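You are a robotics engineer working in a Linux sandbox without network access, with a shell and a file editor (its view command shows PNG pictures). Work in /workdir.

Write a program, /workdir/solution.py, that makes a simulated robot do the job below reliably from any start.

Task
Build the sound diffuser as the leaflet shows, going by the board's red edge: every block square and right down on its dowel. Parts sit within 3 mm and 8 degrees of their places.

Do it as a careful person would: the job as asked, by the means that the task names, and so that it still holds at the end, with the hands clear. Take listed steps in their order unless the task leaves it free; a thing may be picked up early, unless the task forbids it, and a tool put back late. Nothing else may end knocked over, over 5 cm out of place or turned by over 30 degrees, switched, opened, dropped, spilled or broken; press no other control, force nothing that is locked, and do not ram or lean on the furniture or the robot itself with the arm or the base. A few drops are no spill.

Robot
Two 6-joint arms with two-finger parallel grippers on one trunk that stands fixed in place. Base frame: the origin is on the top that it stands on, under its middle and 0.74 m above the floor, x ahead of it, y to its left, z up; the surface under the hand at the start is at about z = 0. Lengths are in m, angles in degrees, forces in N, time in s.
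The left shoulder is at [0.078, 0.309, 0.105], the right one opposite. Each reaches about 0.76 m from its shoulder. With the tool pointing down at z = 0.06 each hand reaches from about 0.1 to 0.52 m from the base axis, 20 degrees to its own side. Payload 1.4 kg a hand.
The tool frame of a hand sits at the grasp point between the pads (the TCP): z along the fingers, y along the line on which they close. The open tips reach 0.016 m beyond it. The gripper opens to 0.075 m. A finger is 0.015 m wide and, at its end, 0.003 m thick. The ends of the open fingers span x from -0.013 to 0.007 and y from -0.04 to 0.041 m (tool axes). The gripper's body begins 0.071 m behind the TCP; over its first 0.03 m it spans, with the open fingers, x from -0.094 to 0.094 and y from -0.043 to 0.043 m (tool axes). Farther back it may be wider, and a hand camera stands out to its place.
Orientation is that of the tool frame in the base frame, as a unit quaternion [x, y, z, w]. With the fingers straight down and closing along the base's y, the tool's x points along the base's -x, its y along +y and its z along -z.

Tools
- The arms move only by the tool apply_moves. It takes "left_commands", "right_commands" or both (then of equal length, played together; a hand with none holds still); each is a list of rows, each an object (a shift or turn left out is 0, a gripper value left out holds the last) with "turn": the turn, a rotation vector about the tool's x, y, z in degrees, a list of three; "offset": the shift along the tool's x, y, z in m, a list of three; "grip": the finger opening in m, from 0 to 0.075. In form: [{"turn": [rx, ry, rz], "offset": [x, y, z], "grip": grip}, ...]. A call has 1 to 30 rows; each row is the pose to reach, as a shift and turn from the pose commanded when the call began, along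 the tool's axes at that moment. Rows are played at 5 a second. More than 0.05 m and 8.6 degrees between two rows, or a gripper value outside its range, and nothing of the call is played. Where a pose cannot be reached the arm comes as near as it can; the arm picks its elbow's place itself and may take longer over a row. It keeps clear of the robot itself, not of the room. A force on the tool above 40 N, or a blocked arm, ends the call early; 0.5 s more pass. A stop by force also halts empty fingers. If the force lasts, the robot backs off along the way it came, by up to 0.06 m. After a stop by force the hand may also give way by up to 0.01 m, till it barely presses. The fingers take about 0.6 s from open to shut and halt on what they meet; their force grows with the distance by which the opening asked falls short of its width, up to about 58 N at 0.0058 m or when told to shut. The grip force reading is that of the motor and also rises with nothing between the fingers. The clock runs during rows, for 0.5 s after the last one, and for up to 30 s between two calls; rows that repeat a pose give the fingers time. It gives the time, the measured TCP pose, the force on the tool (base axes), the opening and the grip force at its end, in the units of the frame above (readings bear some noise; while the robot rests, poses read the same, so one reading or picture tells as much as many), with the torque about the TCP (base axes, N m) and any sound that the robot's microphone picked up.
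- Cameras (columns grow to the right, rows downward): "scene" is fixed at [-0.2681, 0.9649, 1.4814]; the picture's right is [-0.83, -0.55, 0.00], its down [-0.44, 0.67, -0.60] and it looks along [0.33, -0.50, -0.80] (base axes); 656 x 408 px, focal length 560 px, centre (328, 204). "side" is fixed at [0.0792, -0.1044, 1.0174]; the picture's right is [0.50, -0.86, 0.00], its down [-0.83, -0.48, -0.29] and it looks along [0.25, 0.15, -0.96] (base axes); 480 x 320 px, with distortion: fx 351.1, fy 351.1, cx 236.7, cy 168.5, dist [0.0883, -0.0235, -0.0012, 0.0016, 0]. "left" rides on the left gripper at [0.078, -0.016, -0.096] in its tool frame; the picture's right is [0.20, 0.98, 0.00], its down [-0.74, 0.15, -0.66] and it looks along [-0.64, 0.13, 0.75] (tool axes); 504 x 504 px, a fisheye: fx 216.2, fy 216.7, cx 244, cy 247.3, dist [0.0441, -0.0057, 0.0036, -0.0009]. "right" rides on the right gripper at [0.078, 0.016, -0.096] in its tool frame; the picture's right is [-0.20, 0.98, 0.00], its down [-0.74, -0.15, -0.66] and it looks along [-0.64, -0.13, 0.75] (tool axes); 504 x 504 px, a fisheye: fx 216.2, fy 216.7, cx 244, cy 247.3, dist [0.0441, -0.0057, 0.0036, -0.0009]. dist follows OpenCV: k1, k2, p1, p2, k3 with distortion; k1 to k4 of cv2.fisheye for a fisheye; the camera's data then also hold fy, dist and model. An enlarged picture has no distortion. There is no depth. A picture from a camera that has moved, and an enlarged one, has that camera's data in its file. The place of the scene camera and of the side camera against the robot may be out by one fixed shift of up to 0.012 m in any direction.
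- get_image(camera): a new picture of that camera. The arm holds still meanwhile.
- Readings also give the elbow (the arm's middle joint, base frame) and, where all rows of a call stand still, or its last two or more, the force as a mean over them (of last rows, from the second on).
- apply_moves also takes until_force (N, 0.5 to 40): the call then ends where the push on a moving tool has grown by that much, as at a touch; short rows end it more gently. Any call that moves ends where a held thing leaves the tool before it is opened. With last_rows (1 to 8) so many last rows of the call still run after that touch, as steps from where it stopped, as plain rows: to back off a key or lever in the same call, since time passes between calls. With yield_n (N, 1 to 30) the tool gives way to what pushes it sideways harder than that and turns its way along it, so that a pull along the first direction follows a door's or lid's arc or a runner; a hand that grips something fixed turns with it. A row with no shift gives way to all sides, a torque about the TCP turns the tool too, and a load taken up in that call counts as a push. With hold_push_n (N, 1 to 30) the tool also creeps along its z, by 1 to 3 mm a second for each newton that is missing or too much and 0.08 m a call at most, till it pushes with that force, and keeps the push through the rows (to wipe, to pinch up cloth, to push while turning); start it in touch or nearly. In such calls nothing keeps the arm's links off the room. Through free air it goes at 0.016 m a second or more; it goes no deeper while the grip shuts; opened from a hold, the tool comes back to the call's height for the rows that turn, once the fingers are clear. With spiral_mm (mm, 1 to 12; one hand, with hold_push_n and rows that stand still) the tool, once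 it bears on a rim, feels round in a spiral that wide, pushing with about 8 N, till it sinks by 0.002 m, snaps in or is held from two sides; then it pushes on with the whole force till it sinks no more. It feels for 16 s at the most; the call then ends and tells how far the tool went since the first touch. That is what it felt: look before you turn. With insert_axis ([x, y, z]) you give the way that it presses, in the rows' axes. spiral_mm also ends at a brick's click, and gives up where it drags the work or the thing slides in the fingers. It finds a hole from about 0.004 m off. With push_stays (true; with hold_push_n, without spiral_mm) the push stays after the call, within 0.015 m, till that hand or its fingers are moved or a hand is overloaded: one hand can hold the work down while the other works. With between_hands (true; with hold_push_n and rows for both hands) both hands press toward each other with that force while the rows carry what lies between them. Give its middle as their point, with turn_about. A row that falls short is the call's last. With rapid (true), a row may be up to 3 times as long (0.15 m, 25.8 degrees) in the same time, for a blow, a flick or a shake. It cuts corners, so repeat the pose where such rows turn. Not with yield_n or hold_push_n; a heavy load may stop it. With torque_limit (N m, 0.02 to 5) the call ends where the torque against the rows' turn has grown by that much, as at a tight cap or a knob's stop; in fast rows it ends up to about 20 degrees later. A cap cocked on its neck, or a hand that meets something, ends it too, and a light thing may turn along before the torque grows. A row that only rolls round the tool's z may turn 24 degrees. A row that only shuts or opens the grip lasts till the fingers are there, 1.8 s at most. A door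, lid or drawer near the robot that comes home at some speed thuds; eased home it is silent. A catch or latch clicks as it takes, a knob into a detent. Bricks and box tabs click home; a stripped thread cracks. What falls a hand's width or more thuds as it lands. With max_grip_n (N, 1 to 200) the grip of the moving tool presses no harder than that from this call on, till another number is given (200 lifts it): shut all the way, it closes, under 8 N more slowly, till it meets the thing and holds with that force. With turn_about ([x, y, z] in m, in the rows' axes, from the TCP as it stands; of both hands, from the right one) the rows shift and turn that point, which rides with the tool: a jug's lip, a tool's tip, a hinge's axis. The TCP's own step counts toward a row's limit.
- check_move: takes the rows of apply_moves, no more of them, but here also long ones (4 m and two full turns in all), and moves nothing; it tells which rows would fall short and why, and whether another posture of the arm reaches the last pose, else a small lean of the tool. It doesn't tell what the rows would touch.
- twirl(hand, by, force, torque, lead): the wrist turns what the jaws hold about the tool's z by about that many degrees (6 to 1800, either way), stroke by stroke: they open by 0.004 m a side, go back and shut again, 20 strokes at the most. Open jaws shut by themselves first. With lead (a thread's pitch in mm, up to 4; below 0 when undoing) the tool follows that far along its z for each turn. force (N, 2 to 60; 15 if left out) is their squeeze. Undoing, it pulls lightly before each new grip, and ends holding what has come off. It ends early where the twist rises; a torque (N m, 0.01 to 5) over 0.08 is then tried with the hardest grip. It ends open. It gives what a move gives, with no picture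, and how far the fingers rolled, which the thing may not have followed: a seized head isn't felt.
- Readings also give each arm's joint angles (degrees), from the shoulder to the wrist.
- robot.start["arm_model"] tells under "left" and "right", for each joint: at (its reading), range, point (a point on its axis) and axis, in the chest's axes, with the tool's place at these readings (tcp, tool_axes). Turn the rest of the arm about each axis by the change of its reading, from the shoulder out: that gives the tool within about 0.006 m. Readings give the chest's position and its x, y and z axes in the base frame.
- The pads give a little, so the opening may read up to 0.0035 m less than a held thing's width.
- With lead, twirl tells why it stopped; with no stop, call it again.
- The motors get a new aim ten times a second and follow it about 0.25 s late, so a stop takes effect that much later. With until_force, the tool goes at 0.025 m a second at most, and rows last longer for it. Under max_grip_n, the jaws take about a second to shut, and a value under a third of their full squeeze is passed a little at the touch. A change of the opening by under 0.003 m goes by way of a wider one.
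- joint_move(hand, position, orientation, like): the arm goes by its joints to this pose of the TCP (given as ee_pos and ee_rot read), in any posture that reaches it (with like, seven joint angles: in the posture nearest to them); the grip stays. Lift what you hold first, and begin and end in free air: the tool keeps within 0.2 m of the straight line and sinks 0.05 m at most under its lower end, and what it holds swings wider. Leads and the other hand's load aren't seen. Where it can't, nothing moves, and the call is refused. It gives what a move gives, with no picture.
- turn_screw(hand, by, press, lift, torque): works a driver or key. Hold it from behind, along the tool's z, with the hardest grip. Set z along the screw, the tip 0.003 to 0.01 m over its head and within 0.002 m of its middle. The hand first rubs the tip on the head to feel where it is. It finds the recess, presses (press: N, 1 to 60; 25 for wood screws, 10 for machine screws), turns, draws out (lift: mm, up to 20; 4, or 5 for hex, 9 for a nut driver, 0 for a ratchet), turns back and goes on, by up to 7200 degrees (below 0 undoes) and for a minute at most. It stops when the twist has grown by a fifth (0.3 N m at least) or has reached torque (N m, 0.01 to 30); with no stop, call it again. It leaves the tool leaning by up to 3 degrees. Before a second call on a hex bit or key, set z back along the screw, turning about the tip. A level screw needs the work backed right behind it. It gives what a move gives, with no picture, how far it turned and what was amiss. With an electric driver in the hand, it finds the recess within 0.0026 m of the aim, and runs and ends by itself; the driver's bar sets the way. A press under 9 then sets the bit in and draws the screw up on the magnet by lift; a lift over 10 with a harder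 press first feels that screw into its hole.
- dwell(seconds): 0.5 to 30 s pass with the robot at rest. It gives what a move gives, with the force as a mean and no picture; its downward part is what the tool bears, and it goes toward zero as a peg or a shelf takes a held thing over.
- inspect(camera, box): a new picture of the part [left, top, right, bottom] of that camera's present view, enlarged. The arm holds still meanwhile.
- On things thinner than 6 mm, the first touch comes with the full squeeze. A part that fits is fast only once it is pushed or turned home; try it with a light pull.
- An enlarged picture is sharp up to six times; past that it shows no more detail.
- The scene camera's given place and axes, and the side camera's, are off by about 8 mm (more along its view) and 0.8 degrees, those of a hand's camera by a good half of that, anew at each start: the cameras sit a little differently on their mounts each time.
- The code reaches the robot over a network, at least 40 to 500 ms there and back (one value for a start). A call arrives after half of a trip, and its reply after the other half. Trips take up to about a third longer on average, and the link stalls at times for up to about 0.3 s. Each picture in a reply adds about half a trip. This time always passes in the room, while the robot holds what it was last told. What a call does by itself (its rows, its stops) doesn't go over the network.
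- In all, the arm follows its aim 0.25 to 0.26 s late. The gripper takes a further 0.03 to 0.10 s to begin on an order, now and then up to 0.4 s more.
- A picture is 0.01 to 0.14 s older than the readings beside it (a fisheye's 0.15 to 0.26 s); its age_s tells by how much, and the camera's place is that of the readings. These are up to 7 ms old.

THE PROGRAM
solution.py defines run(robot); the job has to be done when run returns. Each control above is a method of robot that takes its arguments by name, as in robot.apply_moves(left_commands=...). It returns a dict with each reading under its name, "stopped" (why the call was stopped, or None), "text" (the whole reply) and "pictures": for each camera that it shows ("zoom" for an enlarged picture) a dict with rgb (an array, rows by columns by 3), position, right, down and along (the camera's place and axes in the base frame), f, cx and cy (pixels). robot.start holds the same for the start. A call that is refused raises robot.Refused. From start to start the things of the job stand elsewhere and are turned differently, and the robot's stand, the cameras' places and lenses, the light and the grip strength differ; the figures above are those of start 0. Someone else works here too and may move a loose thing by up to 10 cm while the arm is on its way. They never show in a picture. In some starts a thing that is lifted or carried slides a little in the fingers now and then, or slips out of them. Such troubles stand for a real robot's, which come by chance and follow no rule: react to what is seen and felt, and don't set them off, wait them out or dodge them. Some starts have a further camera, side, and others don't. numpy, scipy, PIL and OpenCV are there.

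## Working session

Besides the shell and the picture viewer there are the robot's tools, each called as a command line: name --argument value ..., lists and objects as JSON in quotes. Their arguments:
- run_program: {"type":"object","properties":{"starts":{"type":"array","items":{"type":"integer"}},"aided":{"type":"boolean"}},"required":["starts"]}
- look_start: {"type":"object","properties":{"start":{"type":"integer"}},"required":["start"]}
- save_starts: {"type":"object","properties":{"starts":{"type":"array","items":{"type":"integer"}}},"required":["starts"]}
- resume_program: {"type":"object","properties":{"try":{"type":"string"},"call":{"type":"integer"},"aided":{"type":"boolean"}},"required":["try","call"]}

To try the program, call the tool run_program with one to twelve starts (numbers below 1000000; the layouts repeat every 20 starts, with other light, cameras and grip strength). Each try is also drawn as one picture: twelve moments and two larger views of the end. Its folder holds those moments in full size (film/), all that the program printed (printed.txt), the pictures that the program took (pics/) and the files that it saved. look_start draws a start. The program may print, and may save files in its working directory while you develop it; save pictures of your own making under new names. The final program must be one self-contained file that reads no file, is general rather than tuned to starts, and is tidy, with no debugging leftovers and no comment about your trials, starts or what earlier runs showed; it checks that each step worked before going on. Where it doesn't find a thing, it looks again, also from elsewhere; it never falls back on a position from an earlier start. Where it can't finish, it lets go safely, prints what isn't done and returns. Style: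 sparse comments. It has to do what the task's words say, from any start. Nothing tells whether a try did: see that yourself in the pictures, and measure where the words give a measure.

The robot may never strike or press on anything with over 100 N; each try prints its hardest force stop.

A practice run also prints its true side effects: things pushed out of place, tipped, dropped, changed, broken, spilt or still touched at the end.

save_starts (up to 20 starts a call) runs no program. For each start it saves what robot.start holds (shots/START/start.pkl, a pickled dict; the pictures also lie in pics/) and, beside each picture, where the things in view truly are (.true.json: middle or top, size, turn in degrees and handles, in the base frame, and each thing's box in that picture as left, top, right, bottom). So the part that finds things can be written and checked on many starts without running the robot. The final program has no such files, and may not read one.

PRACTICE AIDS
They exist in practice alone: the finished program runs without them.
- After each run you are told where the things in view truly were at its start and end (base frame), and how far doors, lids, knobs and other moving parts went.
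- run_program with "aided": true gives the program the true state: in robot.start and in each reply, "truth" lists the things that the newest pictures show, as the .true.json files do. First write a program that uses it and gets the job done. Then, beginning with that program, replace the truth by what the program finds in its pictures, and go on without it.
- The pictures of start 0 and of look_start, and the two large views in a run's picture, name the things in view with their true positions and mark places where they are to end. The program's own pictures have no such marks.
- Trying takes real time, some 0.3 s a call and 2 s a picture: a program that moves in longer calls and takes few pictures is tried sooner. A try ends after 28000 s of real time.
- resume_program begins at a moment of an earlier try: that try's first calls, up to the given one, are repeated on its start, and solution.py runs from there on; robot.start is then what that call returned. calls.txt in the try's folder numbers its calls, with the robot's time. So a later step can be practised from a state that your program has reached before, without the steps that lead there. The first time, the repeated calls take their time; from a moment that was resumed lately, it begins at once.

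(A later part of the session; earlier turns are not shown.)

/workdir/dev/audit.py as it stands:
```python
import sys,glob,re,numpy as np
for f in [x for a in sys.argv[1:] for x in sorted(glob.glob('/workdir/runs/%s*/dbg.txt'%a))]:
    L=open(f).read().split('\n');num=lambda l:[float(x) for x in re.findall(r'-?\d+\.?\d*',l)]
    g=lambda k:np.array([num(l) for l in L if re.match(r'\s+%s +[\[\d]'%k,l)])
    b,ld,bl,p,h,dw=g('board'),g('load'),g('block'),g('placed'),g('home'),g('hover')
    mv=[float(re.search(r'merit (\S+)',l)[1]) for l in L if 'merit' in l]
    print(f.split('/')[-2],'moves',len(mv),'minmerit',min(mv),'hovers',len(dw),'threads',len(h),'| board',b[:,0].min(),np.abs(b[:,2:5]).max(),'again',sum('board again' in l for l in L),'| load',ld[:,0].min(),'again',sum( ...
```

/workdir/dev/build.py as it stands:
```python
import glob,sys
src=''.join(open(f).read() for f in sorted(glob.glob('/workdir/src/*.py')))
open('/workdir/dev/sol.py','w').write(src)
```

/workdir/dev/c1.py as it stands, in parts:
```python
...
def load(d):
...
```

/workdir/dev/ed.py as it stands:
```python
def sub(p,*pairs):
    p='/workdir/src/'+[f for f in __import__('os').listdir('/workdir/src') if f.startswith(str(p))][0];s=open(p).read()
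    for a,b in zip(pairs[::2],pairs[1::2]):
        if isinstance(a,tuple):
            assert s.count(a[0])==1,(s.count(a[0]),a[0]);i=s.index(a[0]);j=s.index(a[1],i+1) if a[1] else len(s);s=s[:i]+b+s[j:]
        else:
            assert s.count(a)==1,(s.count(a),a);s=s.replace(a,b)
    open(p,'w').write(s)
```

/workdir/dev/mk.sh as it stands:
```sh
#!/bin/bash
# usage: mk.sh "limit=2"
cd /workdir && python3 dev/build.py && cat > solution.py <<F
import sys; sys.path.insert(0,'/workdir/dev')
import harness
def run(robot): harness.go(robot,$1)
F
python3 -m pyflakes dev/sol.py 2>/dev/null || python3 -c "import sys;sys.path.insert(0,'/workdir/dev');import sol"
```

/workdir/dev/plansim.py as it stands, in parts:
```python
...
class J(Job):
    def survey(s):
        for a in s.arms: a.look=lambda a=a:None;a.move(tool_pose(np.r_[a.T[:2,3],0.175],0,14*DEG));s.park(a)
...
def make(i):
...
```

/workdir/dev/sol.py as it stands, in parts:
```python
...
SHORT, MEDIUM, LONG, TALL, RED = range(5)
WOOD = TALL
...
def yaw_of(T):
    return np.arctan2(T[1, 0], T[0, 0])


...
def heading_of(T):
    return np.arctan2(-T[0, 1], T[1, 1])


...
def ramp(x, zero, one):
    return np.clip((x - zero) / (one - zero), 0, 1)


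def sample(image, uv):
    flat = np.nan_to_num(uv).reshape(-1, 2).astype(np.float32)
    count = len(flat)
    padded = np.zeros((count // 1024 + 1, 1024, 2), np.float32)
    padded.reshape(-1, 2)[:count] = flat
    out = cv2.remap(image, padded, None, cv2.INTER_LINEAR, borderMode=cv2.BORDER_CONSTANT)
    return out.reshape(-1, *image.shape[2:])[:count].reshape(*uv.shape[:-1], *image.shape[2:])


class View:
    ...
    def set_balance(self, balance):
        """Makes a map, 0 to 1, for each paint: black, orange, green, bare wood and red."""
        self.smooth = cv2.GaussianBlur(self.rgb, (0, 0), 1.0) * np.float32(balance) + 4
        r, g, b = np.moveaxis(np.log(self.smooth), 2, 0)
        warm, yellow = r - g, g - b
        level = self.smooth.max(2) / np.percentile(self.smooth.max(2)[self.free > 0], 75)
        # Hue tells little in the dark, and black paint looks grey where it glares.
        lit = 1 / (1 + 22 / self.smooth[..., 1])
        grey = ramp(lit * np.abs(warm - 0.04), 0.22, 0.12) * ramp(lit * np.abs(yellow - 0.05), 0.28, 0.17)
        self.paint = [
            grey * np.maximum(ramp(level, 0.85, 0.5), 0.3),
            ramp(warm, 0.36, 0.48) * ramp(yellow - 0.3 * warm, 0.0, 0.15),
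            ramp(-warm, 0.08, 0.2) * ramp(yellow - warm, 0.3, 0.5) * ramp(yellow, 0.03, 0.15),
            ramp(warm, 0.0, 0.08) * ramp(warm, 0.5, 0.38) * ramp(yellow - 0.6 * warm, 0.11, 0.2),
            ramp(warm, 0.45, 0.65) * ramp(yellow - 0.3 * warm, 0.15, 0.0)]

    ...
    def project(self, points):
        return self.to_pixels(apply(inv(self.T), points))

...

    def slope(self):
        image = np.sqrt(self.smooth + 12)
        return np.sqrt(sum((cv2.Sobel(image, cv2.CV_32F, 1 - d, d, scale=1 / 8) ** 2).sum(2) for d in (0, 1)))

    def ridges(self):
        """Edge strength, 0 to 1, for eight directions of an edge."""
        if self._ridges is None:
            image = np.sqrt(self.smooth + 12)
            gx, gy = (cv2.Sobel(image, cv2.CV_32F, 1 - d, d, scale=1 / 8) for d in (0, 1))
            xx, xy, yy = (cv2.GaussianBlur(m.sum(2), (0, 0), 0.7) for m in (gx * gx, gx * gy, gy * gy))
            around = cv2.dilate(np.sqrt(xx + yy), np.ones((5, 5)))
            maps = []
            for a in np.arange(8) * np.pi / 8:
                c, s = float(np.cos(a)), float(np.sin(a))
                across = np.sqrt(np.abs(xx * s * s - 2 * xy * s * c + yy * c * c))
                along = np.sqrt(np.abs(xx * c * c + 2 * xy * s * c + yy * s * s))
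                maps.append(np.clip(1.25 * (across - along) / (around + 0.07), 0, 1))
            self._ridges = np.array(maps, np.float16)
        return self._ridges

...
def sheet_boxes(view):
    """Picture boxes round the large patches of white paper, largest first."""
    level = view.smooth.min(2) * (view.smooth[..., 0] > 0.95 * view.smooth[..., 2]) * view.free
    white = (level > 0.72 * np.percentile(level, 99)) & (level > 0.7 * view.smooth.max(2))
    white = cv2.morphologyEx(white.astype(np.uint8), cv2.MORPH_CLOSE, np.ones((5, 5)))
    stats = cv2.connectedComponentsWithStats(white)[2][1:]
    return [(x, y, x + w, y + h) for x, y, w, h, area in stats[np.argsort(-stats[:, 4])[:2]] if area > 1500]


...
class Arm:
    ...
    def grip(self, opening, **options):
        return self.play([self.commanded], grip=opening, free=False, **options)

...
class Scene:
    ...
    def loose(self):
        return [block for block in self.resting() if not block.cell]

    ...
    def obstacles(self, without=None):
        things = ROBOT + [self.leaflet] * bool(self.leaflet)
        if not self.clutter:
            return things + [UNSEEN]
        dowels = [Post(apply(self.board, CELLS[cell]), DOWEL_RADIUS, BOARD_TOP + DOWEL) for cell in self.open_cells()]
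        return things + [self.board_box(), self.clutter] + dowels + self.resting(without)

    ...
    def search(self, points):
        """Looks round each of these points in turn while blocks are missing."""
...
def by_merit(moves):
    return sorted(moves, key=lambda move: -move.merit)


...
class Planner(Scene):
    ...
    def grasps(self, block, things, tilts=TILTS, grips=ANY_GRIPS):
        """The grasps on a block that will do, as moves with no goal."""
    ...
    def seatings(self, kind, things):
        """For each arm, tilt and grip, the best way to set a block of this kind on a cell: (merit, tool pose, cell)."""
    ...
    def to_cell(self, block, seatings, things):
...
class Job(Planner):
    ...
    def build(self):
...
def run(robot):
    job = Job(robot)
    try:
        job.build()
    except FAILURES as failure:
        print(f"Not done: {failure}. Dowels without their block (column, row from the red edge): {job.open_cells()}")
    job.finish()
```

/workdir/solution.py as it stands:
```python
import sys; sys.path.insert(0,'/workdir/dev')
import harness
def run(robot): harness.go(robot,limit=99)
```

run_program --starts '[138,158,178,128,148,120,121,122,123,124,125,126]' --aided true

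```text
start 138: the simulator could not run this start; take another

start 158: the program ran to its end; ended at 950 s after 393 calls; force stops 0; side effects: none; picture: runs/024_start158/film.png
truly, at the start (base frame, m): diffuser board middle [0.21, 0.196, 0.018], turned -90.0 degrees; short diffuser block middle [0.187, 0.567, 0.019], turned -90.0 degrees; short diffuser block middle [0.181, -0.046, 0.019], turned -89.0 degrees; short diffuser block middle [0.184, 0.495, 0.019], turned -94.0 degrees; short diffuser block middle [0.186, -0.122, 0.019], turned -90.0 degrees; short diffuser block middle [0.188, 0.422, 0.019], turned -87.0 degrees; medium diffuser block middle [0.188, -0.194, 0.032], turned -88.0 degrees; medium diffuser block middle [0.257, 0.567, 0.032], turned -90.0 degrees; medium diffuser block middle [0.257, -0.043, 0.032], turned -91.0 degrees; medium diffuser block middle [0.26, 0.494, 0.032], turned -92.0 degrees; long diffuser block middle [0.243, -0.112, 0.044], turned -101.0 degrees; long diffuser block middle [0.257, 0.421, 0.044], turned -90.0 degrees; long diffuser block middle [0.26, -0.19, 0.044], turned -89.0 degrees; long diffuser block middle [0.331, 0.567, 0.044], turned -93.0 degrees; tall diffuser block middle [0.328, -0.042, 0.057], turned -85.0 degrees; tall diffuser block middle [0.331, 0.496, 0.057], turned -88.0 degrees
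truly, at the end (base frame, m): diffuser board middle [0.21, 0.196, 0.018], turned -90.0 degrees; short diffuser block middle [0.215, 0.257, 0.036], turned 91.0 degrees; short diffuser block middle [0.257, 0.217, 0.036], turned 1.0 degrees; short diffuser block middle [0.174, 0.299, 0.036], turned 89.0 degrees; short diffuser block middle [0.176, 0.134, 0.036], turned 1.0 degrees; short diffuser block middle [0.216, 0.176, 0.036], turned -89.0 degrees; medium diffuser block middle [0.217, 0.094, 0.049], turned 1.0 degrees; medium diffuser block middle [0.256, 0.299, 0.049], turned -180.0 degrees; medium diffuser block middle [0.175, 0.216, 0.049], turned -90.0 degrees; medium diffuser block middle [0.258, 0.135, 0.049], turned -89.0 degrees; long diffuser block middle [0.174, 0.257, 0.061], turned 1.0 degrees; long diffuser block middle [0.176, 0.094, 0.061], turned -89.0 degrees; long diffuser block middle [0.257, 0.176, 0.061], turned 1.0 degrees; long diffuser block middle [0.216, 0.217, 0.061], turned -89.0 degrees; tall diffuser block middle [0.215, 0.299, 0.074], turned 1.0 degrees; tall diffuser block middle [0.216, 0.135, 0.074], turned -89.0 degrees

placed 18
calls 393 sim 949.4 real 2079 cpu 136 MB 446

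start 178: the program ran to its end; ended at 837 s after 403 calls; force stops 0; side effects: none; picture: runs/024_start178/film.png
truly, at the start (base frame, m): diffuser board middle [0.21, 0.196, 0.018], turned -90.0 degrees; short diffuser block middle [0.187, 0.567, 0.019], turned -90.0 degrees; short diffuser block middle [0.181, -0.046, 0.019], turned -89.0 degrees; short diffuser block middle [0.184, 0.495, 0.019], turned -94.0 degrees; short diffuser block middle [0.186, -0.122, 0.019], turned -90.0 degrees; short diffuser block middle [0.188, 0.422, 0.019], turned -87.0 degrees; medium diffuser block middle [0.188, -0.194, 0.032], turned -88.0 degrees; medium diffuser block middle [0.257, 0.567, 0.032], turned -90.0 degrees; medium diffuser block middle [0.257, -0.043, 0.032], turned -91.0 degrees; medium diffuser block middle [0.26, 0.494, 0.032], turned -92.0 degrees; long diffuser block middle [0.243, -0.112, 0.044], turned -101.0 degrees; long diffuser block middle [0.257, 0.421, 0.044], turned -90.0 degrees; long diffuser block middle [0.26, -0.19, 0.044], turned -89.0 degrees; long diffuser block middle [0.331, 0.567, 0.044], turned -93.0 degrees; tall diffuser block middle [0.328, -0.042, 0.057], turned -85.0 degrees; tall diffuser block middle [0.331, 0.496, 0.057], turned -88.0 degrees
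truly, at the end (base frame, m): diffuser board middle [0.21, 0.196, 0.018], turned -90.0 degrees; short diffuser block middle [0.215, 0.258, 0.036], turned 90.0 degrees; short diffuser block middle [0.216, 0.176, 0.036], turned -90.0 degrees; short diffuser block middle [0.174, 0.299, 0.036], turned 92.0 degrees; short diffuser block middle [0.175, 0.135, 0.036], turned 1.0 degrees; short diffuser block middle [0.257, 0.217, 0.036], turned -89.0 degrees; medium diffuser block middle [0.217, 0.094, 0.049], turned 0.0 degrees; medium diffuser block middle [0.256, 0.299, 0.049], turned -179.0 degrees; medium diffuser block middle [0.175, 0.216, 0.049], turned -90.0 degrees; medium diffuser block middle [0.258, 0.135, 0.049], turned -89.0 degrees; long diffuser block middle [0.176, 0.093, 0.061], turned 0.0 degrees; long diffuser block middle [0.174, 0.258, 0.061], turned -89.0 degrees; long diffuser block middle [0.257, 0.176, 0.061], turned 0.0 degrees; long diffuser block middle [0.216, 0.217, 0.061], turned -89.0 degrees; tall diffuser block middle [0.215, 0.299, 0.074], turned 1.0 degrees; tall diffuser block middle [0.175, 0.176, 0.074], turned -89.0 degrees
  TROUBLE Trouble('a block beside it has been moved') call 101
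  TROUBLE Trouble('a block is not where it was') call 128
placed 18
calls 403 sim 836.4 real 1964 cpu 142 MB 449

start 128: the program ran to its end; ended at 884 s after 402 calls; force stops 0; side effects: none; picture: runs/024_start128/film.png
truly, at the start (base frame, m): diffuser board middle [0.27, 0.303, 0.018], turned -88.0 degrees; short diffuser block middle [0.237, 0.667, 0.019], turned -90.0 degrees; short diffuser block middle [0.235, 0.082, 0.019], turned -96.0 degrees; short diffuser block middle [0.234, 0.595, 0.019], turned -94.0 degrees; short diffuser block middle [0.232, 0.006, 0.019], turned -97.0 degrees; short diffuser block middle [0.238, 0.522, 0.019], turned -87.0 degrees; medium diffuser block middle [0.225, -0.066, 0.032], turned -95.0 degrees; medium diffuser block middle [0.321, 0.677, 0.032], turned -88.0 degrees; medium diffuser block middle [0.311, 0.076, 0.032], turned -98.0 degrees; medium diffuser block middle [0.31, 0.594, 0.032], turned -92.0 degrees; long diffuser block middle [0.305, 0.0, 0.044], turned -98.0 degrees; long diffuser block middle [0.307, 0.521, 0.044], turned -90.0 degrees; long diffuser block middle [0.297, -0.07, 0.044], turned -96.0 degrees; long diffuser block middle [0.381, 0.667, 0.044], turned -93.0 degrees; tall diffuser block middle [0.382, 0.068, 0.057], turned -92.0 degrees; tall diffuser block middle [0.381, 0.596, 0.057], turned -88.0 degrees
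truly, at the end (base frame, m): diffuser board middle [0.27, 0.303, 0.018], turned -88.0 degrees; short diffuser block middle [0.231, 0.404, 0.036], turned -178.0 degrees; short diffuser block middle [0.277, 0.283, 0.036], turned 3.0 degrees; short diffuser block middle [0.237, 0.24, 0.036], turned -177.0 degrees; short diffuser block middle [0.316, 0.325, 0.036], turned -88.0 degrees; short diffuser block middle [0.273, 0.365, 0.036], turned -87.0 degrees; medium diffuser block middle [0.32, 0.244, 0.049], turned 2.0 degrees; medium diffuser block middle [0.234, 0.322, 0.049], turned 2.0 degrees; medium diffuser block middle [0.313, 0.408, 0.049], turned -88.0 degrees; medium diffuser block middle [0.28, 0.201, 0.049], turned -87.0 degrees; long diffuser block middle [0.239, 0.199, 0.061], turned -88.0 degrees; long diffuser block middle [0.318, 0.285, 0.061], turned -87.0 degrees; long diffuser block middle [0.275, 0.324, 0.061], turned -88.0 degrees; long diffuser block middle [0.232, 0.363, 0.061], turned -88.0 degrees; tall diffuser block middle [0.321, 0.203, 0.074], turned -88.0 degrees; tall diffuser block middle [0.279, 0.242, 0.074], turned -87.0 degrees

placed 18
calls 402 sim 883.5 real 2019 cpu 151 MB 505

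start 148: the simulator could not run this start; take another

start 120: the simulator could not run this start; take another

start 121: the simulator could not run this start; take another

start 122: the program ran to its end; ended at 758 s after 415 calls; force stops 0; side effects: none; picture: runs/024_start122/film.png
truly, at the start (base frame, m): diffuser board middle [0.265, 0.16, 0.018], turned -83.0 degrees; short diffuser block middle [0.237, 0.567, 0.019], turned -90.0 degrees; short diffuser block middle [0.235, -0.075, 0.019], turned -90.0 degrees; short diffuser block middle [0.234, 0.495, 0.019], turned -94.0 degrees; short diffuser block middle [0.239, -0.151, 0.019], turned -91.0 degrees; short diffuser block middle [0.238, 0.422, 0.019], turned -87.0 degrees; medium diffuser block middle [0.239, -0.224, 0.032], turned -89.0 degrees; medium diffuser block middle [0.307, 0.567, 0.032], turned -90.0 degrees; medium diffuser block middle [0.311, -0.074, 0.032], turned -93.0 degrees; medium diffuser block middle [0.31, 0.494, 0.032], turned -92.0 degrees; long diffuser block middle [0.313, -0.149, 0.044], turned -93.0 degrees; long diffuser block middle [0.307, 0.421, 0.044], turned -90.0 degrees; long diffuser block middle [0.311, -0.221, 0.044], turned -90.0 degrees; long diffuser block middle [0.381, 0.567, 0.044], turned -93.0 degrees; tall diffuser block middle [0.383, -0.075, 0.057], turned -87.0 degrees; tall diffuser block middle [0.381, 0.496, 0.057], turned -88.0 degrees
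truly, at the end (base frame, m): diffuser board middle [0.265, 0.16, 0.018], turned -83.0 degrees; short diffuser block middle [0.218, 0.258, 0.036], turned 97.0 degrees; short diffuser block middle [0.273, 0.14, 0.036], turned 7.0 degrees; short diffuser block middle [0.309, 0.186, 0.036], turned -173.0 degrees; short diffuser block middle [0.237, 0.095, 0.036], turned 7.0 degrees; short diffuser block middle [0.264, 0.222, 0.036], turned -83.0 degrees; medium diffuser block middle [0.282, 0.059, 0.049], turned 7.0 degrees; medium diffuser block middle [0.319, 0.105, 0.049], turned -83.0 degrees; medium diffuser block middle [0.3, 0.268, 0.049], turned 7.0 degrees; medium diffuser block middle [0.228, 0.176, 0.049], turned -84.0 degrees; long diffuser block middle [0.314, 0.145, 0.061], turned 7.0 degrees; long diffuser block middle [0.268, 0.181, 0.061], turned -83.0 degrees; long diffuser block middle [0.242, 0.054, 0.061], turned -83.0 degrees; long diffuser block middle [0.223, 0.217, 0.061], turned -83.0 degrees; tall diffuser block middle [0.259, 0.263, 0.074], turned -83.0 degrees; tall diffuser block middle [0.278, 0.1, 0.074], turned -173.0 degrees
  TROUBLE Trouble('a block beside it has been moved') call 66
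placed 18
calls 415 sim 758.0 real 1968 cpu 129 MB 439

start 123: the program ran to its end; ended at 762 s after 365 calls; force stops 0; side effects: none; picture: runs/024_start123/film.png
truly, at the start (base frame, m): diffuser board middle [0.359, 0.133, 0.018], turned 82.0 degrees; short diffuser block middle [0.287, 0.517, 0.019], turned -90.0 degrees; short diffuser block middle [0.283, -0.119, 0.019], turned -88.0 degrees; short diffuser block middle [0.284, 0.445, 0.019], turned -94.0 degrees; short diffuser block middle [0.289, -0.194, 0.019], turned -89.0 degrees; short diffuser block middle [0.288, 0.372, 0.019], turned -87.0 degrees; medium diffuser block middle [0.291, -0.267, 0.032], turned -87.0 degrees; medium diffuser block middle [0.357, 0.517, 0.032], turned -90.0 degrees; medium diffuser block middle [0.36, -0.115, 0.032], turned -91.0 degrees; medium diffuser block middle [0.36, 0.444, 0.032], turned -92.0 degrees; long diffuser block middle [0.354, -0.181, 0.044], turned 148.0 degrees; long diffuser block middle [0.357, 0.371, 0.044], turned -90.0 degrees; long diffuser block middle [0.364, -0.262, 0.044], turned -89.0 degrees; long diffuser block middle [0.431, 0.517, 0.044], turned -93.0 degrees; tall diffuser block middle [0.431, -0.114, 0.057], turned -85.0 degrees; tall diffuser block middle [0.431, 0.446, 0.057], turned -88.0 degrees
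truly, at the end (base frame, m): diffuser board middle [0.359, 0.133, 0.018], turned 82.0 degrees; short diffuser block middle [0.38, 0.027, 0.036], turned -98.0 degrees; short diffuser block middle [0.402, 0.189, 0.036], turned -8.0 degrees; short diffuser block middle [0.345, 0.073, 0.036], turned -98.0 degrees; short diffuser block middle [0.31, 0.119, 0.036], turned -8.0 degrees; short diffuser block middle [0.356, 0.154, 0.036], turned -97.0 degrees; medium diffuser block middle [0.299, 0.038, 0.049], turned -8.0 degrees; medium diffuser block middle [0.321, 0.2, 0.049], turned -97.0 degrees; medium diffuser block middle [0.391, 0.108, 0.049], turned -7.0 degrees; medium diffuser block middle [0.367, 0.235, 0.049], turned -97.0 degrees; long diffuser block middle [0.386, 0.067, 0.061], turned 172.0 degrees; long diffuser block middle [0.408, 0.23, 0.061], turned -97.0 degrees; long diffuser block middle [0.316, 0.16, 0.061], turned -8.0 degrees; long diffuser block middle [0.351, 0.114, 0.061], turned -98.0 degrees; tall diffuser block middle [0.362, 0.195, 0.074], turned 82.0 degrees; tall diffuser block middle [0.397, 0.148, 0.074], turned -98.0 degrees

placed 18
calls 365 sim 761.6 real 1869 cpu 125 MB 455

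start 124: the simulator could not run this start; take another

start 125: the simulator could not run this start; take another

start 126: the simulator could not run this start; take another
```

```bash
cd /workdir; for s in 138 148 120 121 124 125 126; do rm -rf runs/024_start$s; done; python3 dev/audit.py 024; cat dev/replay.py dev/rec.py; grep -n "\.rgb\|\.smooth\|\.paint\|\.free\|ridges\|unmasked\|depth" src/*.py | grep -v "grip.depth" | cut -c1-170; head -30 src/1_geom.py
```

```text
024_start122 moves 19 minmerit 0.63 hovers 20 threads 20 | board 0.9 2.2 again 0 | load 0.45 again 2 | block 0.55 11.0 | placed 0.9 1.0 1.0 | home 4.4 | stock [18, 18]
024_start123 moves 19 minmerit 0.48 hovers 19 threads 19 | board 0.93 3.3 again 0 | load 0.85 again 1 | block 1.42 3.9 | placed 0.88 0.9 1.1 | home 1.6 | stock [18]
024_start128 moves 19 minmerit 0.39 hovers 19 threads 19 | board 0.85 1.8 again 0 | load 0.8 again 4 | block 1.26 3.7 | placed 0.87 1.8 1.5 | home 1.1 | stock [14, 16, 17, 18]
024_start158 moves 19 minmerit 0.39 hovers 19 threads 19 | board 0.92 3.2 again 0 | load 0.36 again 5 | block 1.23 4.4 | placed 0.86 1.2 1.7 | home 5.1 | stock [18]
024_start178 moves 21 minmerit 0.35 hovers 20 threads 22 | board 0.93 3.1 again 0 | load 0.81 again 2 | block 1.16 4.8 | placed 0.91 1.4 2.0 | home 2.4 | stock [18, 18, 18]
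import sys,os; sys.path.insert(0,'/workdir/dev')
import harness
d=sys.argv[1];os.chdir('/tmp')
try: harness.go(None,resume=(d,10**6))
except harness.Stop as e: print(e)
import pickle,time
from kin import *
class Rec:
    def __init__(s,robot): s._r=robot;s.start=robot.start;s.Refused=robot.Refused;s._f=open('log.pkl','wb');pickle.dump(('start',{},robot.start),s._f)
    def note(s,k,v): pickle.dump(('note',k,v),s._f);s._f.flush()
    def __getattr__(s,n):
        def f(**k):
            r=getattr(s._r,n)(**k);pickle.dump((n,k,r),s._f);s._f.flush();return r
        return f
def loadlog(d):
    o=[];f=open(d+'/log.pkl','rb')
    while 1:
        try:o.append(pickle.load(f))
        except EOFError:return o
class SArm:
    def __init__(s,robot,h): s.r=robot;s.h=h;s.cmd=read_pose(robot.start,h);s.last=robot.start
    def rows(s,Ts,grip=None,**k):
        rows=[]
        for T in Ts:
            v=logm(inv(s.cmd)@T);d={'offset':v[:3].tolist(),'turn':np.degrees(v[3:]).tolist()}
            if grip is not None:d['grip']=grip
            rows.append(d)
        s.last=s.r.apply_moves(**{s.h+'_commands':rows},**k);s.cmd=Ts[-1].copy();s.r.note('cmd',(s.h,s.cmd))
        if s.last['stopped']: print('STOP',s.last['stopped'])
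        return s.last
    def goj(s,T,step=0.03):
        a,b=ik(s.h,s.cmd),ik(s.h,T);assert margin(b)>0
        for n in range(1,31):
            Ts=[fk(s.h,a+(b-a)*i/n) for i in range(n+1)]
            d=np.array([logm(inv(A)@B) for A,B in zip(Ts,Ts[1:])])
            if np.linalg.norm(d[:,:3],axis=1).max()<step and np.linalg.norm(d[:,3:],axis=1).max()<0.12:break
        return s.rows(Ts[1:])
    def gol(s,T,step=0.02,**k):
        v=logm(inv(s.cmd)@T);n=int(max(np.linalg.norm(v[:3])/step,np.linalg.norm(v[3:])/0.12))+1
        return s.rows([s.cmd@expm(v*(i+1)/n) for i in range(n)],**k)
src/2_vision.py:20:        self.rgb = picture["rgb"].astype(np.float32)
src/2_vision.py:21:        self.size = np.array(self.rgb.shape[1::-1])
src/2_vision.py:28:        self.free = np.zeros(self.rgb.shape[:2], np.float32)
src/2_vision.py:29:        self.free[2:-2, 2:-2] = 1
src/2_vision.py:31:            rows, cols = np.indices(self.free.shape)
src/2_vision.py:32:            self.free[np.hypot(cols - self.centre[0], rows - self.centre[1]) > 0.49 * self.size[0]] = 0
src/2_vision.py:34:        self._ridges = None
src/2_vision.py:38:        self.smooth = cv2.GaussianBlur(self.rgb, (0, 0), 1.0) * np.float32(balance) + 4
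src/2_vision.py:39:        r, g, b = np.moveaxis(np.log(self.smooth), 2, 0)
src/2_vision.py:41:        level = self.smooth.max(2) / np.percentile(self.smooth.max(2)[self.free > 0], 75)
src/2_vision.py:43:        lit = 1 / (1 + 22 / self.smooth[..., 1])
src/2_vision.py:45:        self.paint = [
src/2_vision.py:82:    def depth(self, obstacles):
src/2_vision.py:84:        depth = self.free * 10
src/2_vision.py:86:            inside = cv2.fillConvexPoly(np.zeros(depth.shape, np.uint8), self.outline(box.lattice()), 1)
src/2_vision.py:89:            depth[rows, cols] = np.minimum(depth[rows, cols], reach)
src/2_vision.py:90:        return depth
src/2_vision.py:93:        seen = sample(self.free, self.project(points)) > 0.9
src/2_vision.py:105:        image = np.sqrt(self.smooth + 12)
src/2_vision.py:108:    def ridges(self):
src/2_vision.py:110:        if self._ridges is None:
src/2_vision.py:111:            image = np.sqrt(self.smooth + 12)
src/2_vision.py:121:            self._ridges = np.array(maps, np.float16)
src/2_vision.py:122:        return self._ridges
src/2_vision.py:129:        profile = sum(sample(self.rgb, line + t * tangent) for t in (-1.8, -0.6, 0.6, 1.8)) / 4
src/2_vision.py:135:            behind[paint == p] = sample(self.paint[p], line[paint == p, 1:-11])
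src/2_vision.py:138:        weight *= (here >= before) * (here > after) * (0.1 + 0.9 * behind) * sample(self.free, line[:, 6:-6])
src/2_vision.py:247:    wood, red = sample(view.paint[WOOD] * view.free, uv), sample(view.paint[RED] * view.free, uv)
src/2_vision.py:279:        score += weight * sample((view.paint[int(paint)] - 0.4) * view.free, uv).sum(1) / np.sqrt(len(own))
src/2_vision.py:283:def pose_evidence(view, depth, kind, tried):
src/2_vision.py:289:    ridges, total = view.ridges(), np.zeros((4, len(tried)))
src/2_vision.py:295:        return uv, rows, cols, norm(X) < depth[rows, cols]
src/2_vision.py:306:        total[:2, chosen] += (ridges[way[:, None], rows, cols] * weight).sum(1), weight.sum(1)
src/2_vision.py:313:        total[2:, chosen] += (view.paint[kind][rows, cols] * weight).sum(1), weight.sum(1)
src/2_vision.py:322:        self.depths = {view: view.depth(obstacles) for view in views}
src/2_vision.py:326:        edge, edge_weight, paint, paint_weight = sum(pose_evidence(v, self.depths[v], kind, tried) for v in self.views)
src/2_vision.py:351:            shown = norm(space - view.eye) < sample(self.depths[view], uv)
src/2_vision.py:352:            paint, weight = paint + shown * sample(view.paint[kind], uv), weight + shown
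src/2_vision.py:391:            dark, light = (np.log(sample(view.smooth, view.project(ring)).sum(-1)) for ring in (inner, outer))
src/2_vision.py:412:            w = share * sample(view.free, uv) * ramp(norm(plane - view.eye), 0.65, 0.3) ** 2
src/2_vision.py:413:            fill, weight = fill + w * sample(view.paint[kind], uv), weight + w
src/2_vision.py:429:        sharp = slope > max(0.22, 3 * np.median(slope[view.free > 0]))
src/2_vision.py:430:        w = (distance < sample(view.depth(blocks + [board]), uv)) * ramp(distance, 0.6, 0.25) ** 2
src/2_vision.py:443:    level = view.smooth.min(2) * (view.smooth[..., 0] > 0.95 * view.smooth[..., 2]) * view.free
src/2_vision.py:444:    white = (level > 0.72 * np.percentile(level, 99)) & (level > 0.7 * view.smooth.max(2))
src/2_vision.py:504:            red = [sample(view.paint[RED], map_points(G, margin)).mean() for G in (H, H @ flip_rows)]
src/2_vision.py:510:            colours = {cell: np.median(sample(view.smooth, map_points(H, patch + cell)), 0) for cell in CELLS}
src/3_arm.py:249:        view.unmasked = view.__dict__.get("unmasked", view.free)
src/3_arm.py:250:        hand = np.zeros(view.free.shape, np.uint8)
src/3_arm.py:259:        view.free = view.unmasked * (1 - cv2.dilate(hand, np.ones((margin, margin))))
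src/3_arm.py:265:        view = View({"rgb": np.mean([v.rgb for v in views], 0), "f": first.focal[0], "fy": first.focal[1],
src/4_scene.py:180:                wood = [sample(view.smooth, view.to_pixels(apply(seen, cells + [0.02, 0.02, 0])))
src/5_job.py:14:# The pads' depth under the upper face, their shift toward an end, the open fingers' play, and how good all that is.
src/5_job.py:15:Grip = namedtuple("Grip", "depth shift play worth")
src/5_job.py:18:ANY_GRIPS = [Grip(depth, shift, play, worth - 0.1 * abs(shift)) for shift in (0, -1, 1)
src/5_job.py:19:             for depth, play, worth in ((0.014, 0.018, 1.0), (0.007, 0.016, 0.7), (0.002, 0.009, 0.4))]
src/5_job.py:214:                return self.to_upright(block, self.free_spots(things, block.middle, 6), things)
src/5_job.py:222:            spots = self.free_spots(things, np.array([0.25, 0.0, 0]), 6)
src/5_job.py:224:                return self.to_better_place(block, spots + self.free_spots(things, block.middle, 4), things,
src/5_job.py:233:            spots = self.free_spots(self.obstacles() + elbow_room, block.middle, 6)
src/5_job.py:428:            move = best_move(self.to_spots(held, 0, self.free_spots(things, arm.T[:3, 3], 10), things), 0)
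"""Builds the sound diffuser: reads the leaflet's plan and sets each block on its dowel, shortest first."""
import functools
import itertools
from collections import namedtuple

import cv2
import numpy as np
from scipy.ndimage import uniform_filter
from scipy.optimize import least_squares
from scipy.spatial import cKDTree
from scipy.spatial.transform import Rotation

DEG = np.pi / 180
SHORT, MEDIUM, LONG, TALL, RED = range(5)
WOOD = TALL
NAMES = ("short", "medium", "long", "tall")
HEIGHTS = (0.030, 0.055, 0.080, 0.105)
SIDE = 0.038
CHAMFER = 0.0003
PITCH = 0.041
BOARD_HALF = np.array([0.14, 0.085])
BOARD_TOP = 0.021
STRIP = 0.015
PLAN_CELL = 0.02
DOWEL = 0.014
DOWEL_RADIUS = 0.004
CELLS = {(i, j): np.array([(i - 2.5) * PITCH, (j - 1) * PITCH + 0.0062, BOARD_TOP])
         for i in range(6) for j in range(3)}

SHOULDERS = {"left": np.array([0.06, 0.3, 0.105]), "right": np.array([0.06, -0.3, 0.105])}
```

```bash
cd /workdir/dev; python3 - <<'EOF'
from ed import sub
sub(2,'''def sample(image, uv):
''','''def as_bytes(shares):
    return (np.asarray(shares, np.float32) * 255 + 0.5).astype(np.uint8)


def sample(image, uv):
    """The values at these places; an image of bytes reads from 0 to 1."""
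''','''    return out.reshape(-1, *image.shape[2:])[:count].reshape(*uv.shape[:-1], *image.shape[2:])
''','''    out = out.reshape(-1, *image.shape[2:])[:count].reshape(*uv.shape[:-1], *image.shape[2:])
    return out / np.float32(255) if image.dtype == np.uint8 else out
''','picture["rgb"].astype(np.float32)','np.ascontiguousarray(picture["rgb"], np.uint8)',
('        self.free = np.zeros(self.rgb.shape','        r, g, b = np.moveaxis'),'''        self.lit = np.zeros(self.rgb.shape[:2], bool)
        self.lit[2:-2, 2:-2] = True
        if self.lens == "fisheye":
            rows, cols = np.indices(self.lit.shape)
            self.lit &= np.hypot(cols - self.centre[0], rows - self.centre[1]) <= 0.49 * self.size[0]
        self.free = np.float32(self.lit)
        self.set_balance(balance)
        self._ridges = None

    def smooth(self):
        return cv2.GaussianBlur(np.float32(self.rgb), (0, 0), 1.0) * self.balance + 4

    def set_balance(self, balance):
        """Makes a map for each paint: black, orange, green, bare wood and red."""
        self.balance = np.float32(balance)
        smooth = self.smooth()
'''.replace('self.lit','self.frame'),
'np.log(self.smooth)','np.log(smooth)','level = self.smooth.max(2) / np.percentile(self.smooth.max(2)','level = smooth.max(2) / np.percentile(smooth.max(2)','22 / self.smooth[','22 / smooth[',
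'self.paint = [\n','self.paint = as_bytes([\n','ramp(yellow - 0.3 * warm, 0.15, 0.0)]','ramp(yellow - 0.3 * warm, 0.15, 0.0)])',
'''    def slope(self):
        image = np.sqrt(self.smooth + 12)''','''    def slope(self):
        image = np.sqrt(self.smooth() + 12)''','            image = np.sqrt(self.smooth + 12)','            image = np.sqrt(self.smooth() + 12)',
'Edge strength, 0 to 1, for eight','Edge strength for eight','np.array(maps, np.float16)','np.array(maps)','maps.append(np.clip(1.25 * (across - along) / (around + 0.07), 0, 1))','maps.append(as_bytes(np.clip(1.25 * (across - along) / (around + 0.07), 0, 1)))',
'(-1.8, -0.6, 0.6, 1.8)) / 4','(-1.8, -0.6, 0.6, 1.8)) * 255 / 4',
'wood, red = sample(view.paint[WOOD] * view.free, uv), sample(view.paint[RED] * view.free, uv)','wood, red = (sample(view.paint[paint], uv) * sample(view.free, uv) for paint in (WOOD, RED))',
'(view.paint[int(paint)] - 0.4)','(view.paint[int(paint)] / 255 - 0.4)',
'cols] * weight).sum(1), weight.sum(1)\n    for','cols] * weight).sum(1) / 255, weight.sum(1)\n    for',
'cols] * weight).sum(1), weight.sum(1)\n    return','cols] * weight).sum(1) / 255, weight.sum(1)\n    return',
'sample(view.smooth, view.project(ring))','sample(view.smooth(), view.project(ring))',
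('    level = view.smooth.min(2)','    white = cv2.morph'),'''    smooth = view.smooth()
    level = smooth.min(2) * (smooth[..., 0] > 0.95 * smooth[..., 2]) * view.free
    white = (level > 0.72 * np.percentile(level, 99)) & (level > 0.7 * smooth.max(2))
''','sample(view.smooth, map_points','sample(view.smooth(), map_points')
sub(3,'        view.unmasked = view.__dict__.get("unmasked", view.free)\n','','view.unmasked * (1 - cv2.dilate(hand, np.ones((margin, margin))))','np.float32(view.frame > cv2.dilate(hand, np.ones((margin, margin))))')
sub(4,'sample(view.smooth, ','sample(view.smooth(), ')
EOF
cd ..; dev/mk.sh "limit=99"; grep -n "smooth" src/*.py | cut -c1-140
cat > dev/mem.py <<'EOF'
import sys,pickle,resource;sys.path.insert(0,'/workdir/dev')
import sol,numpy as np,time
mb=lambda:resource.getrusage(0).ru_maxrss//1024
print('base',mb());f=open('/workdir/runs/%s/log.pkl'%sys.argv[1],'rb')
class R:
    Refused=KeyError;start=pickle.load(f)[2];n=0;m=0
    def __getattr__(s,n):
        def g(**k):
            m,a,r=pickle.load(f);s.n+=1
            if mb()>s.m+15: s.m=mb();print('call',s.n,s.m,'MB')
            if m!=n or s.n>int(sys.argv[2]): print('end',s.n,time.process_time());sys.exit()
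            return r
        return g
sol.LIMIT=99;sol.run(R())
EOF
python3 dev/mem.py 024_start123 70; head -20 runs/024_start123/dbg.txt
```

```text
src/2_vision.py:43:    def smooth(self):
src/2_vision.py:49:        smooth = self.smooth()
src/2_vision.py:50:        r, g, b = np.moveaxis(np.log(smooth), 2, 0)
src/2_vision.py:52:        level = smooth.max(2) / np.percentile(smooth.max(2)[self.free > 0], 75)
src/2_vision.py:54:        lit = 1 / (1 + 22 / smooth[..., 1])
src/2_vision.py:116:        image = np.sqrt(self.smooth() + 12)
src/2_vision.py:122:            image = np.sqrt(self.smooth() + 12)
src/2_vision.py:402:            dark, light = (np.log(sample(view.smooth(), view.project(ring)).sum(-1)) for ring in (inner, outer))
src/2_vision.py:454:    smooth = view.smooth()
src/2_vision.py:455:    level = smooth.min(2) * (smooth[..., 0] > 0.95 * smooth[..., 2]) * view.free
src/2_vision.py:456:    white = (level > 0.72 * np.percentile(level, 99)) & (level > 0.7 * smooth.max(2))
src/2_vision.py:522:            colours = {cell: np.median(sample(view.smooth(), map_points(H, patch + cell)), 0) for cell in CELLS}
src/4_scene.py:180:                wood = [sample(view.smooth(), view.to_pixels(apply(seen, cells + [0.02, 0.02, 0])))
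base 91
call 1 95 MB
call 6 131 MB
  fingers right 0.98 [-1.1  2.   1.7]
call 10 147 MB
  fingers left 0.97 [-3.1  1.4  6.1]
  plan ['OWKGOW', 'WKGKWO', 'KGOWKG']
call 24 166 MB
call 34 186 MB
  calibration rrllllllllrrrr
  calibration rrllllllllrrrrrr
  stock 18 [] 4
right short [ 0.303 -0.185  0.021] 2 20 (2, 2) 84 20 merit 0.96 friction 2.5 call 46
call 47 271 MB
    block 0.51 0.99/63 [ 3.3 -1.5 -1.7]
    gripped 0.0374 [-0.2  0.1  0.4  0.1  0.  -0.2]
    board 1.00/144 [ 0.1 -2.4  0.1 -0.  -0.1 -0.3]
    load 0.90/49 [-0.3  0.2  1.   0.1  0.  -0.1]
    hover    [-2.7 -0.8 43.1] [-0.   0.4 -0.1] [-1.   0.3  1.1]
    rim      [-0.5  0.2 16.4] [-0.1  0.1 -0.2] [2.5 5.7 0.9]
    between  [-0.8 -0.1 16.7] [ 0.   0.3 -0.2] [-0.1  1.  -1.7]
    board 0.99/135 [-0.   0.1  0.6  0.1 -0.1 -0. ]
    load 0.96/50 [ 0.  -0.  -0.4  0.  -0.2 -0.1]
    dowel    [-0.7  0.  15.6] [-0.1  0.2 -0.3] [-0.1  1.  -1.7]
    home     [ 0.7 -0.5 17.3] [-0.2  0.2  0.1] [-1.7 -1.  -0.7]
  TROUBLE Trouble('the block slipped out') call 60
end 62 29.492404227
  fingers right 0.98 [-1.1  2.   1.7]
  fingers left 0.97 [-3.1  1.4  6.1]
  plan ['OWKGOW', 'WKGKWO', 'KGOWKG']
  calibration rrllllllllrrrr
  calibration rrllllllllrrrrrr
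  stock 18 [] 4
right short [ 0.303 -0.185  0.021] 3 20 (2, 2) 84 20 merit 0.96 friction 2.5 call 46
    block 0.51 0.99/63 [ 3.3 -1.5 -1.7]
    gripped 0.0374 [-0.2  0.1  0.4  0.1  0.  -0.2]
    board 1.00/144 [ 0.1 -2.4  0.1 -0.  -0.1 -0.3]
    load 0.92/49 [-0.3  0.2  1.   0.1  0.1 -0.1]
    hover    [-2.7 -0.8 43.1] [-0.   0.4 -0.1] [-1.   0.3  1.1]
    rim      [-0.5  0.1 16.5] [-0.1  0.2 -0.2] [2.5 5.7 0.9]
    between  [-0.8 -0.1 16.7] [ 0.   0.3 -0.2] [-0.1  1.  -1.7]
    board 0.99/135 [-0.   0.1  0.6  0.1 -0.1  0. ]
    load 0.98/50 [ 0.  -0.  -0.4  0.  -0.2 -0. ]
    dowel    [ 0.7 -0.5 17.3] [-0.2  0.2  0.1] [-1.7 -1.  -0.7]
    home     [-0.4  0.7 -1.2] [ 0.1 -0.1  0.1] [0.8 2.6 4.3]
    board 1.00/155 [ 0.7  0.7 -0.1  0.   0.1  0.1]
    placed 1.00/67 [ 0.  -0.1 -0.7 -0.  -0.2 -0.9]
```

```bash
cd /workdir; python3 - <<'EOF'
import glob,re
for f in sorted(glob.glob('runs/02[2-4]*/dbg.txt')):
    for seg in re.split(r'\n(?=left |right )',open(f).read())[1:]:
        m=re.search(r'block (\S+) (\S+)/(\d+) (.*)',seg)
        if m and float(m[1])+float(m[2])<1.36: print(f.split('/')[1],seg.split('\n')[0],'|',m[0])
EOF
cd dev; cat > i7.py <<'EOF'
from plansim import *
i,seed=15,3;rng=np.random.default_rng(seed*100+i);j=make(i)
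for arm in j.arms: arm.errors=rng.normal(0,.7,len(ERROR_SPREAD))*ERROR_SPREAD
print(j.board[:3,3]*1e3,yaw_of(j.board)/DEG,j.leaflet.T[:3,3]*1e3);j.survey();sol.LIMIT=5;j.build()
EOF
python3 i7.py; grep -E "^(left|right)" ../runs/023_start115/dbg.txt | head -7
```

```text
022_start107 left tall [ 0.4   -0.054  0.058] -89 38 (1, 2) -7 38 merit 0.78 friction 2.4 call 314 | block 0.43 0.91/86 [ 0.3 -1.9  1.1]
022_start108 left short [0.228 0.524 0.018] 3 20 (1, 1) 2 20 merit 0.91 friction 2.4 call 86 | block 0.37 0.86/68 [ 1.3 -1.1 -2.3]
022_start60 right short [ 0.288 -0.159  0.019] -4 20 (4, 0) 86 20 merit 0.94 friction 2.5 call 46 | block 0.44 0.75/63 [ 0.6 -1.   0.5]
022_start65 left tall [ 0.329 -0.101  0.058] -53 30 (1, 2) 15 30 merit 0.72 friction 3.1 call 336 | block 0.49 0.85/84 [-1.5 -1.6 -0.4]
023_start111 left short [0.233 0.426 0.018] 3 20 (2, 2) -12 20 merit 0.94 friction 2.1 call 92 | block 0.42 0.90/68 [ 0.  -1.2  0.7]
023_start114 left medium [0.368 0.439 0.031] -3 20 (2, 0) -1 20 merit 0.94 friction 1.9 call 165 | block 0.10 0.08/91 [-9.6  7.   0.7]
023_start116 left short [0.287 0.378 0.018] 4 20 (4, 0) -16 20 merit 0.97 friction 2.0 call 85 | block 0.46 0.88/65 [-0.1  0.3  0.3]
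023_start118 left short [0.189 0.426 0.018] 4 20 (3, 1) 1 20 merit 0.92 friction 1.8 call 78 | block 0.46 0.87/68 [ 0.9 -1.   1. ]
023_start118 left short [0.184 0.499 0.019] 177 -24 (0, 0) 1 -24 merit 0.50 friction 2.0 call 94 | block 0.37 0.88/37 [ 0.6 -0.1 -1.2]
023_start119 right short [ 0.3   -0.166  0.018] -2 20 (4, 0) 85 20 merit 0.94 friction 3.5 call 52 | block 0.45 0.79/62 [ 0.6  0.7 -1.2]
023_start119 right short [ 0.296 -0.091  0.019] -1 20 (3, 1) 85 20 merit 0.92 friction 2.8 call 78 | block 0.46 0.83/62 [ 2.7  1.6 -1.6]
024_start128 left short [0.229 0.523 0.018] 3 20 (1, 1) 2 20 merit 0.91 friction 2.3 call 102 | block 0.40 0.86/68 [-0.2 -1.2  0.7]
024_start158 left short [0.186 0.5   0.018] 177 -19 (0, 0) 1 -19 merit 0.56 friction 1.9 call 55 | block 0.37 0.93/57 [-0.3 -1.2  1.5]
024_start158 left short [0.19  0.426 0.018] 4 20 (3, 1) 1 20 merit 0.92 friction 2.0 call 115 | block 0.39 0.84/63 [ 0.3 -1.4  1.8]
024_start178 left short [0.185 0.5   0.018] 177 -24 (0, 0) 1 -24 merit 0.51 friction 1.7 call 46 | block 0.34 0.87/58 [-0.2 -0.5  1.2]
024_start178 left short [0.19  0.426 0.018] 4 20 (2, 2) 1 20 merit 0.93 friction 2.3 call 125 | block 0.43 0.73/65 [ 0.6 -0.9  1.2]
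024_start178 left short [0.191 0.426 0.017] 4 20 (2, 2) 1 20 merit 0.56 friction 2.1 call 135 | block 0.42 0.76/64 [ 1.7 -1.  -0. ]
[274.  94.   0.] 96.0 [571.   64.  114.9]
right short [ 0.2 -0.2  0. ] -3 20 (2, 2) 96 20 merit 0.93 friction 1.6 call 4
    gripped 0.037 [-0.  0. -0. -0.  0.  0.]
    hover    [ 0.  0. 42.] [ 0. -0.  0.] [0 0 0]
    rim      [ 0.  0. 18.] [ 0. -0.  0.] [0 0 0]
    between  [ 0.  0. 19.] [ 0. -0.  0.] [0 0 0]
    dowel    [ 0.  0. 19.] [ 0. -0.  0.] [0 0 0]
    home     [ 0.  0. -4.] [ 0. -0.  0.] [0 0 0]
left short [ 0.2 -0.1  0. ] -92 20 (1, 1) -84 20 merit 0.94 friction 1.6 call 15
    gripped 0.037 [-0.  0.  0. -0.  0. -0.]
    hover    [ 0. -0. 58.] [ 0. -0.  0.] [0 0 0]
    rim      [ 0. -0. 34.] [ 0. -0.  0.] [0 0 0]
    between  [ 0. -0. 19.] [ 0. -0. -0.] [0 0 0]
    dowel    [ 0. -0. 19.] [ 0. -0. -0.] [0 0 0]
    home     [ 0. -0. -4.] [ 0. -0. -0.] [0 0 0]
left short [0.2 0.4 0. ] 86 20 (0, 0) -84 20 merit 0.91 friction 0.8 call 27
    gripped 0.037 [-0. -0. -0.  0. -0. -0.]
    hover    [ 0. -0. 58.] [-0.  0. -0.] [0 0 0]
    rim      [ 0. -0. 34.] [-0.  0. -0.] [0 0 0]
    between  [ 0. -0. 19.] [-0.  0. -0.] [0 0 0]
    dowel    [ 0. -0. 19.] [-0.  0. -0.] [0 0 0]
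    home     [ 0. -0. -4.] [-0.  0. -0.] [0 0 0]
left short [0.2 0.5 0. ] 36 20 (4, 0) 6 20 merit 0.94 friction 0.3 call 39
    gripped 0.037 [-0.  0. -0. -0. -0.  0.]
    hover    [ 0. -0. 42.] [-0. -0. -0.] [0 0 0]
    rim      [ 0. -0. 18.] [-0. -0. -0.] [0 0 0]
    between  [ 0. -0. 19.] [-0. -0. -0.] [0 0 0]
    dowel    [ 0. -0. 19.] [-0. -0. -0.] [0 0 0]
    home     [ 0. -0. -4.] [-0. -0. -0.] [0 0 0]
left short [0.2 0.3 0. ] 93 -19 [ 0.1 -0.   0. ] 0 -19 merit 0.06 friction 0.2 call 50
    gripped 0.037 [-0.  0. -0.  0. -0.  0.]
    down [ 0.  0. -6.] [0 0 0]
right short [ 0.1 -0.   0. ] 90 20 (3, 1) 96 20 merit 0.94 friction 0.7 call 59
    gripped 0.037 [-0. -0. -0.  0. -0. -0.]
    hover    [-0.  0. 58.] [-0.  0.  0.] [0 0 0]
    rim      [-0.  0. 34.] [-0.  0.  0.] [0 0 0]
    between  [-0.  0. 19.] [-0.  0.  0.] [0 0 0]
    dowel    [-0.  0. 19.] [-0.  0.  0.] [0 0 0]
    home     [-0.  0. -4.] [-0.  0.  0.] [0 0 0]
right short [ 0.188 -0.2    0.021] -3 20 (2, 2) 96 20 merit 0.92 friction 1.9 call 53
left short [ 0.187 -0.124  0.02 ] -92 20 (1, 1) -84 20 merit 0.94 friction 2.5 call 70
left short [0.184 0.399 0.02 ] 86 20 (0, 0) -84 20 merit 0.91 friction 2.4 call 87
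left short [0.194 0.484 0.019] 36 20 (4, 0) 6 20 merit 0.94 friction 2.1 call 105
left long [0.258 0.324 0.045] 0 14 [0.45  0.4   0.042] 14 14 merit 0.90 friction 2.0 call 121
left short [0.189 0.325 0.02 ] 93 14 (3, 1) 6 14 merit 0.65 friction 2.3 call 132
left medium [ 0.186 -0.272  0.032] -91 38 (0, 2) -84 38 merit 0.68 friction 2.0 call 148
```

```bash
cd /workdir; grep -h "stock" runs/02[0-4]*/dbg.txt runs/01[6-9]*/dbg.txt | grep -v "\[\]" | sed 's/ [0-9]*$//' | sort | uniq -c | sort -rn | head -30; cd dev; cat > i7.py <<'EOF'
from plansim import *
np.set_printoptions(precision=3)
for seed in (1,3,4):
  i=15;rng=np.random.default_rng(seed*100+i);j=make(i)
  for arm in j.arms: arm.errors=rng.normal(0,.7,len(ERROR_SPREAD))*ERROR_SPREAD
  with contextlib.redirect_stdout(io.StringIO()): j.survey();sol.LIMIT=4;j.build()
  b=[b for b in j.loose() if b.kind==0][0];print(seed,b.middle)
  for o in [None]+[o for o in j.loose() if o is not b and b.gap([o])<.08]:
    th=[t for t in j.obstacles(b) if t is not o]
    m=j.to_cell(b,j.seatings(0,j.obstacles()),th)
    print(o and (o.kind,o.middle),'to cell',m and round(m.merit,2),[(round(float(m.merit),2),round(m.tilt/DEG),round(heading_of(b.T@inv(m.hold))/DEG),m.grip[:2]) for m in by_merit(j.grasps(b,th))[:4]])
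EOF
python3 i7.py
```

```text
     17   stock 17 [3]
      9   stock 17 [2]
      9   stock 17 [0]
      8   stock 17 [1]
      4   stock 16 [3]
      4   stock 16 [2, 3]
      2   stock 14 [1, 2, 3]
      1   stock 16 [1, 2]
      1   stock 15 [1, 2, 3]
1 [0.188 0.322 0.019]
None to cell None [(0.45, -19, 93, (0.014, 1)), (0.32, -24, 93, (0.014, 1)), (0.32, -19, 93, (0.007, 1)), (0.29, -24, 93, (0.007, 1))]
(1, array([0.26 , 0.394, 0.032])) to cell None [(0.45, -19, 93, (0.014, 1)), (0.4, -24, 93, (0.014, 1)), (0.32, -19, 93, (0.007, 1)), (0.29, -24, 93, (0.007, 1))]
(2, array([0.257, 0.321, 0.044])) to cell 0.12 [(0.52, -11, 93, (0.014, 1)), (0.49, -19, 93, (0.014, 0)), (0.45, -19, 93, (0.014, 1)), (0.38, -24, 93, (0.014, 0))]
3 [0.188 0.322 0.019]
None to cell None [(0.39, -19, 93, (0.014, 1)), (0.32, -24, 93, (0.014, 1)), (0.28, -19, 93, (0.007, 1)), (0.26, -24, 93, (0.007, 1))]
(1, array([0.26 , 0.394, 0.032])) to cell None [(0.39, -19, 93, (0.014, 1)), (0.35, -24, 93, (0.014, 1)), (0.28, -19, 93, (0.007, 1)), (0.26, -24, 93, (0.007, 1))]
(2, array([0.257, 0.321, 0.044])) to cell None [(0.46, -11, 93, (0.014, 1)), (0.43, -19, 93, (0.014, 0)), (0.39, -19, 93, (0.014, 1)), (0.38, -24, 93, (0.014, 0))]
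4 [0.188 0.322 0.019]
None to cell None [(0.39, -19, 93, (0.014, 1)), (0.32, -24, 93, (0.014, 1)), (0.28, -19, 93, (0.007, 1)), (0.25, -24, 93, (0.007, 1))]
(1, array([0.26 , 0.394, 0.032])) to cell None [(0.39, -19, 93, (0.014, 1)), (0.35, -24, 93, (0.014, 1)), (0.28, -19, 93, (0.007, 1)), (0.25, -24, 93, (0.007, 1))]
(2, array([0.257, 0.321, 0.044])) to cell 0.08 [(0.39, -19, 93, (0.014, 1)), (0.38, -24, 93, (0.014, 0)), (0.33, -11, 93, (0.014, 1)), (0.32, -11, 93, (0.007, 1))]
```

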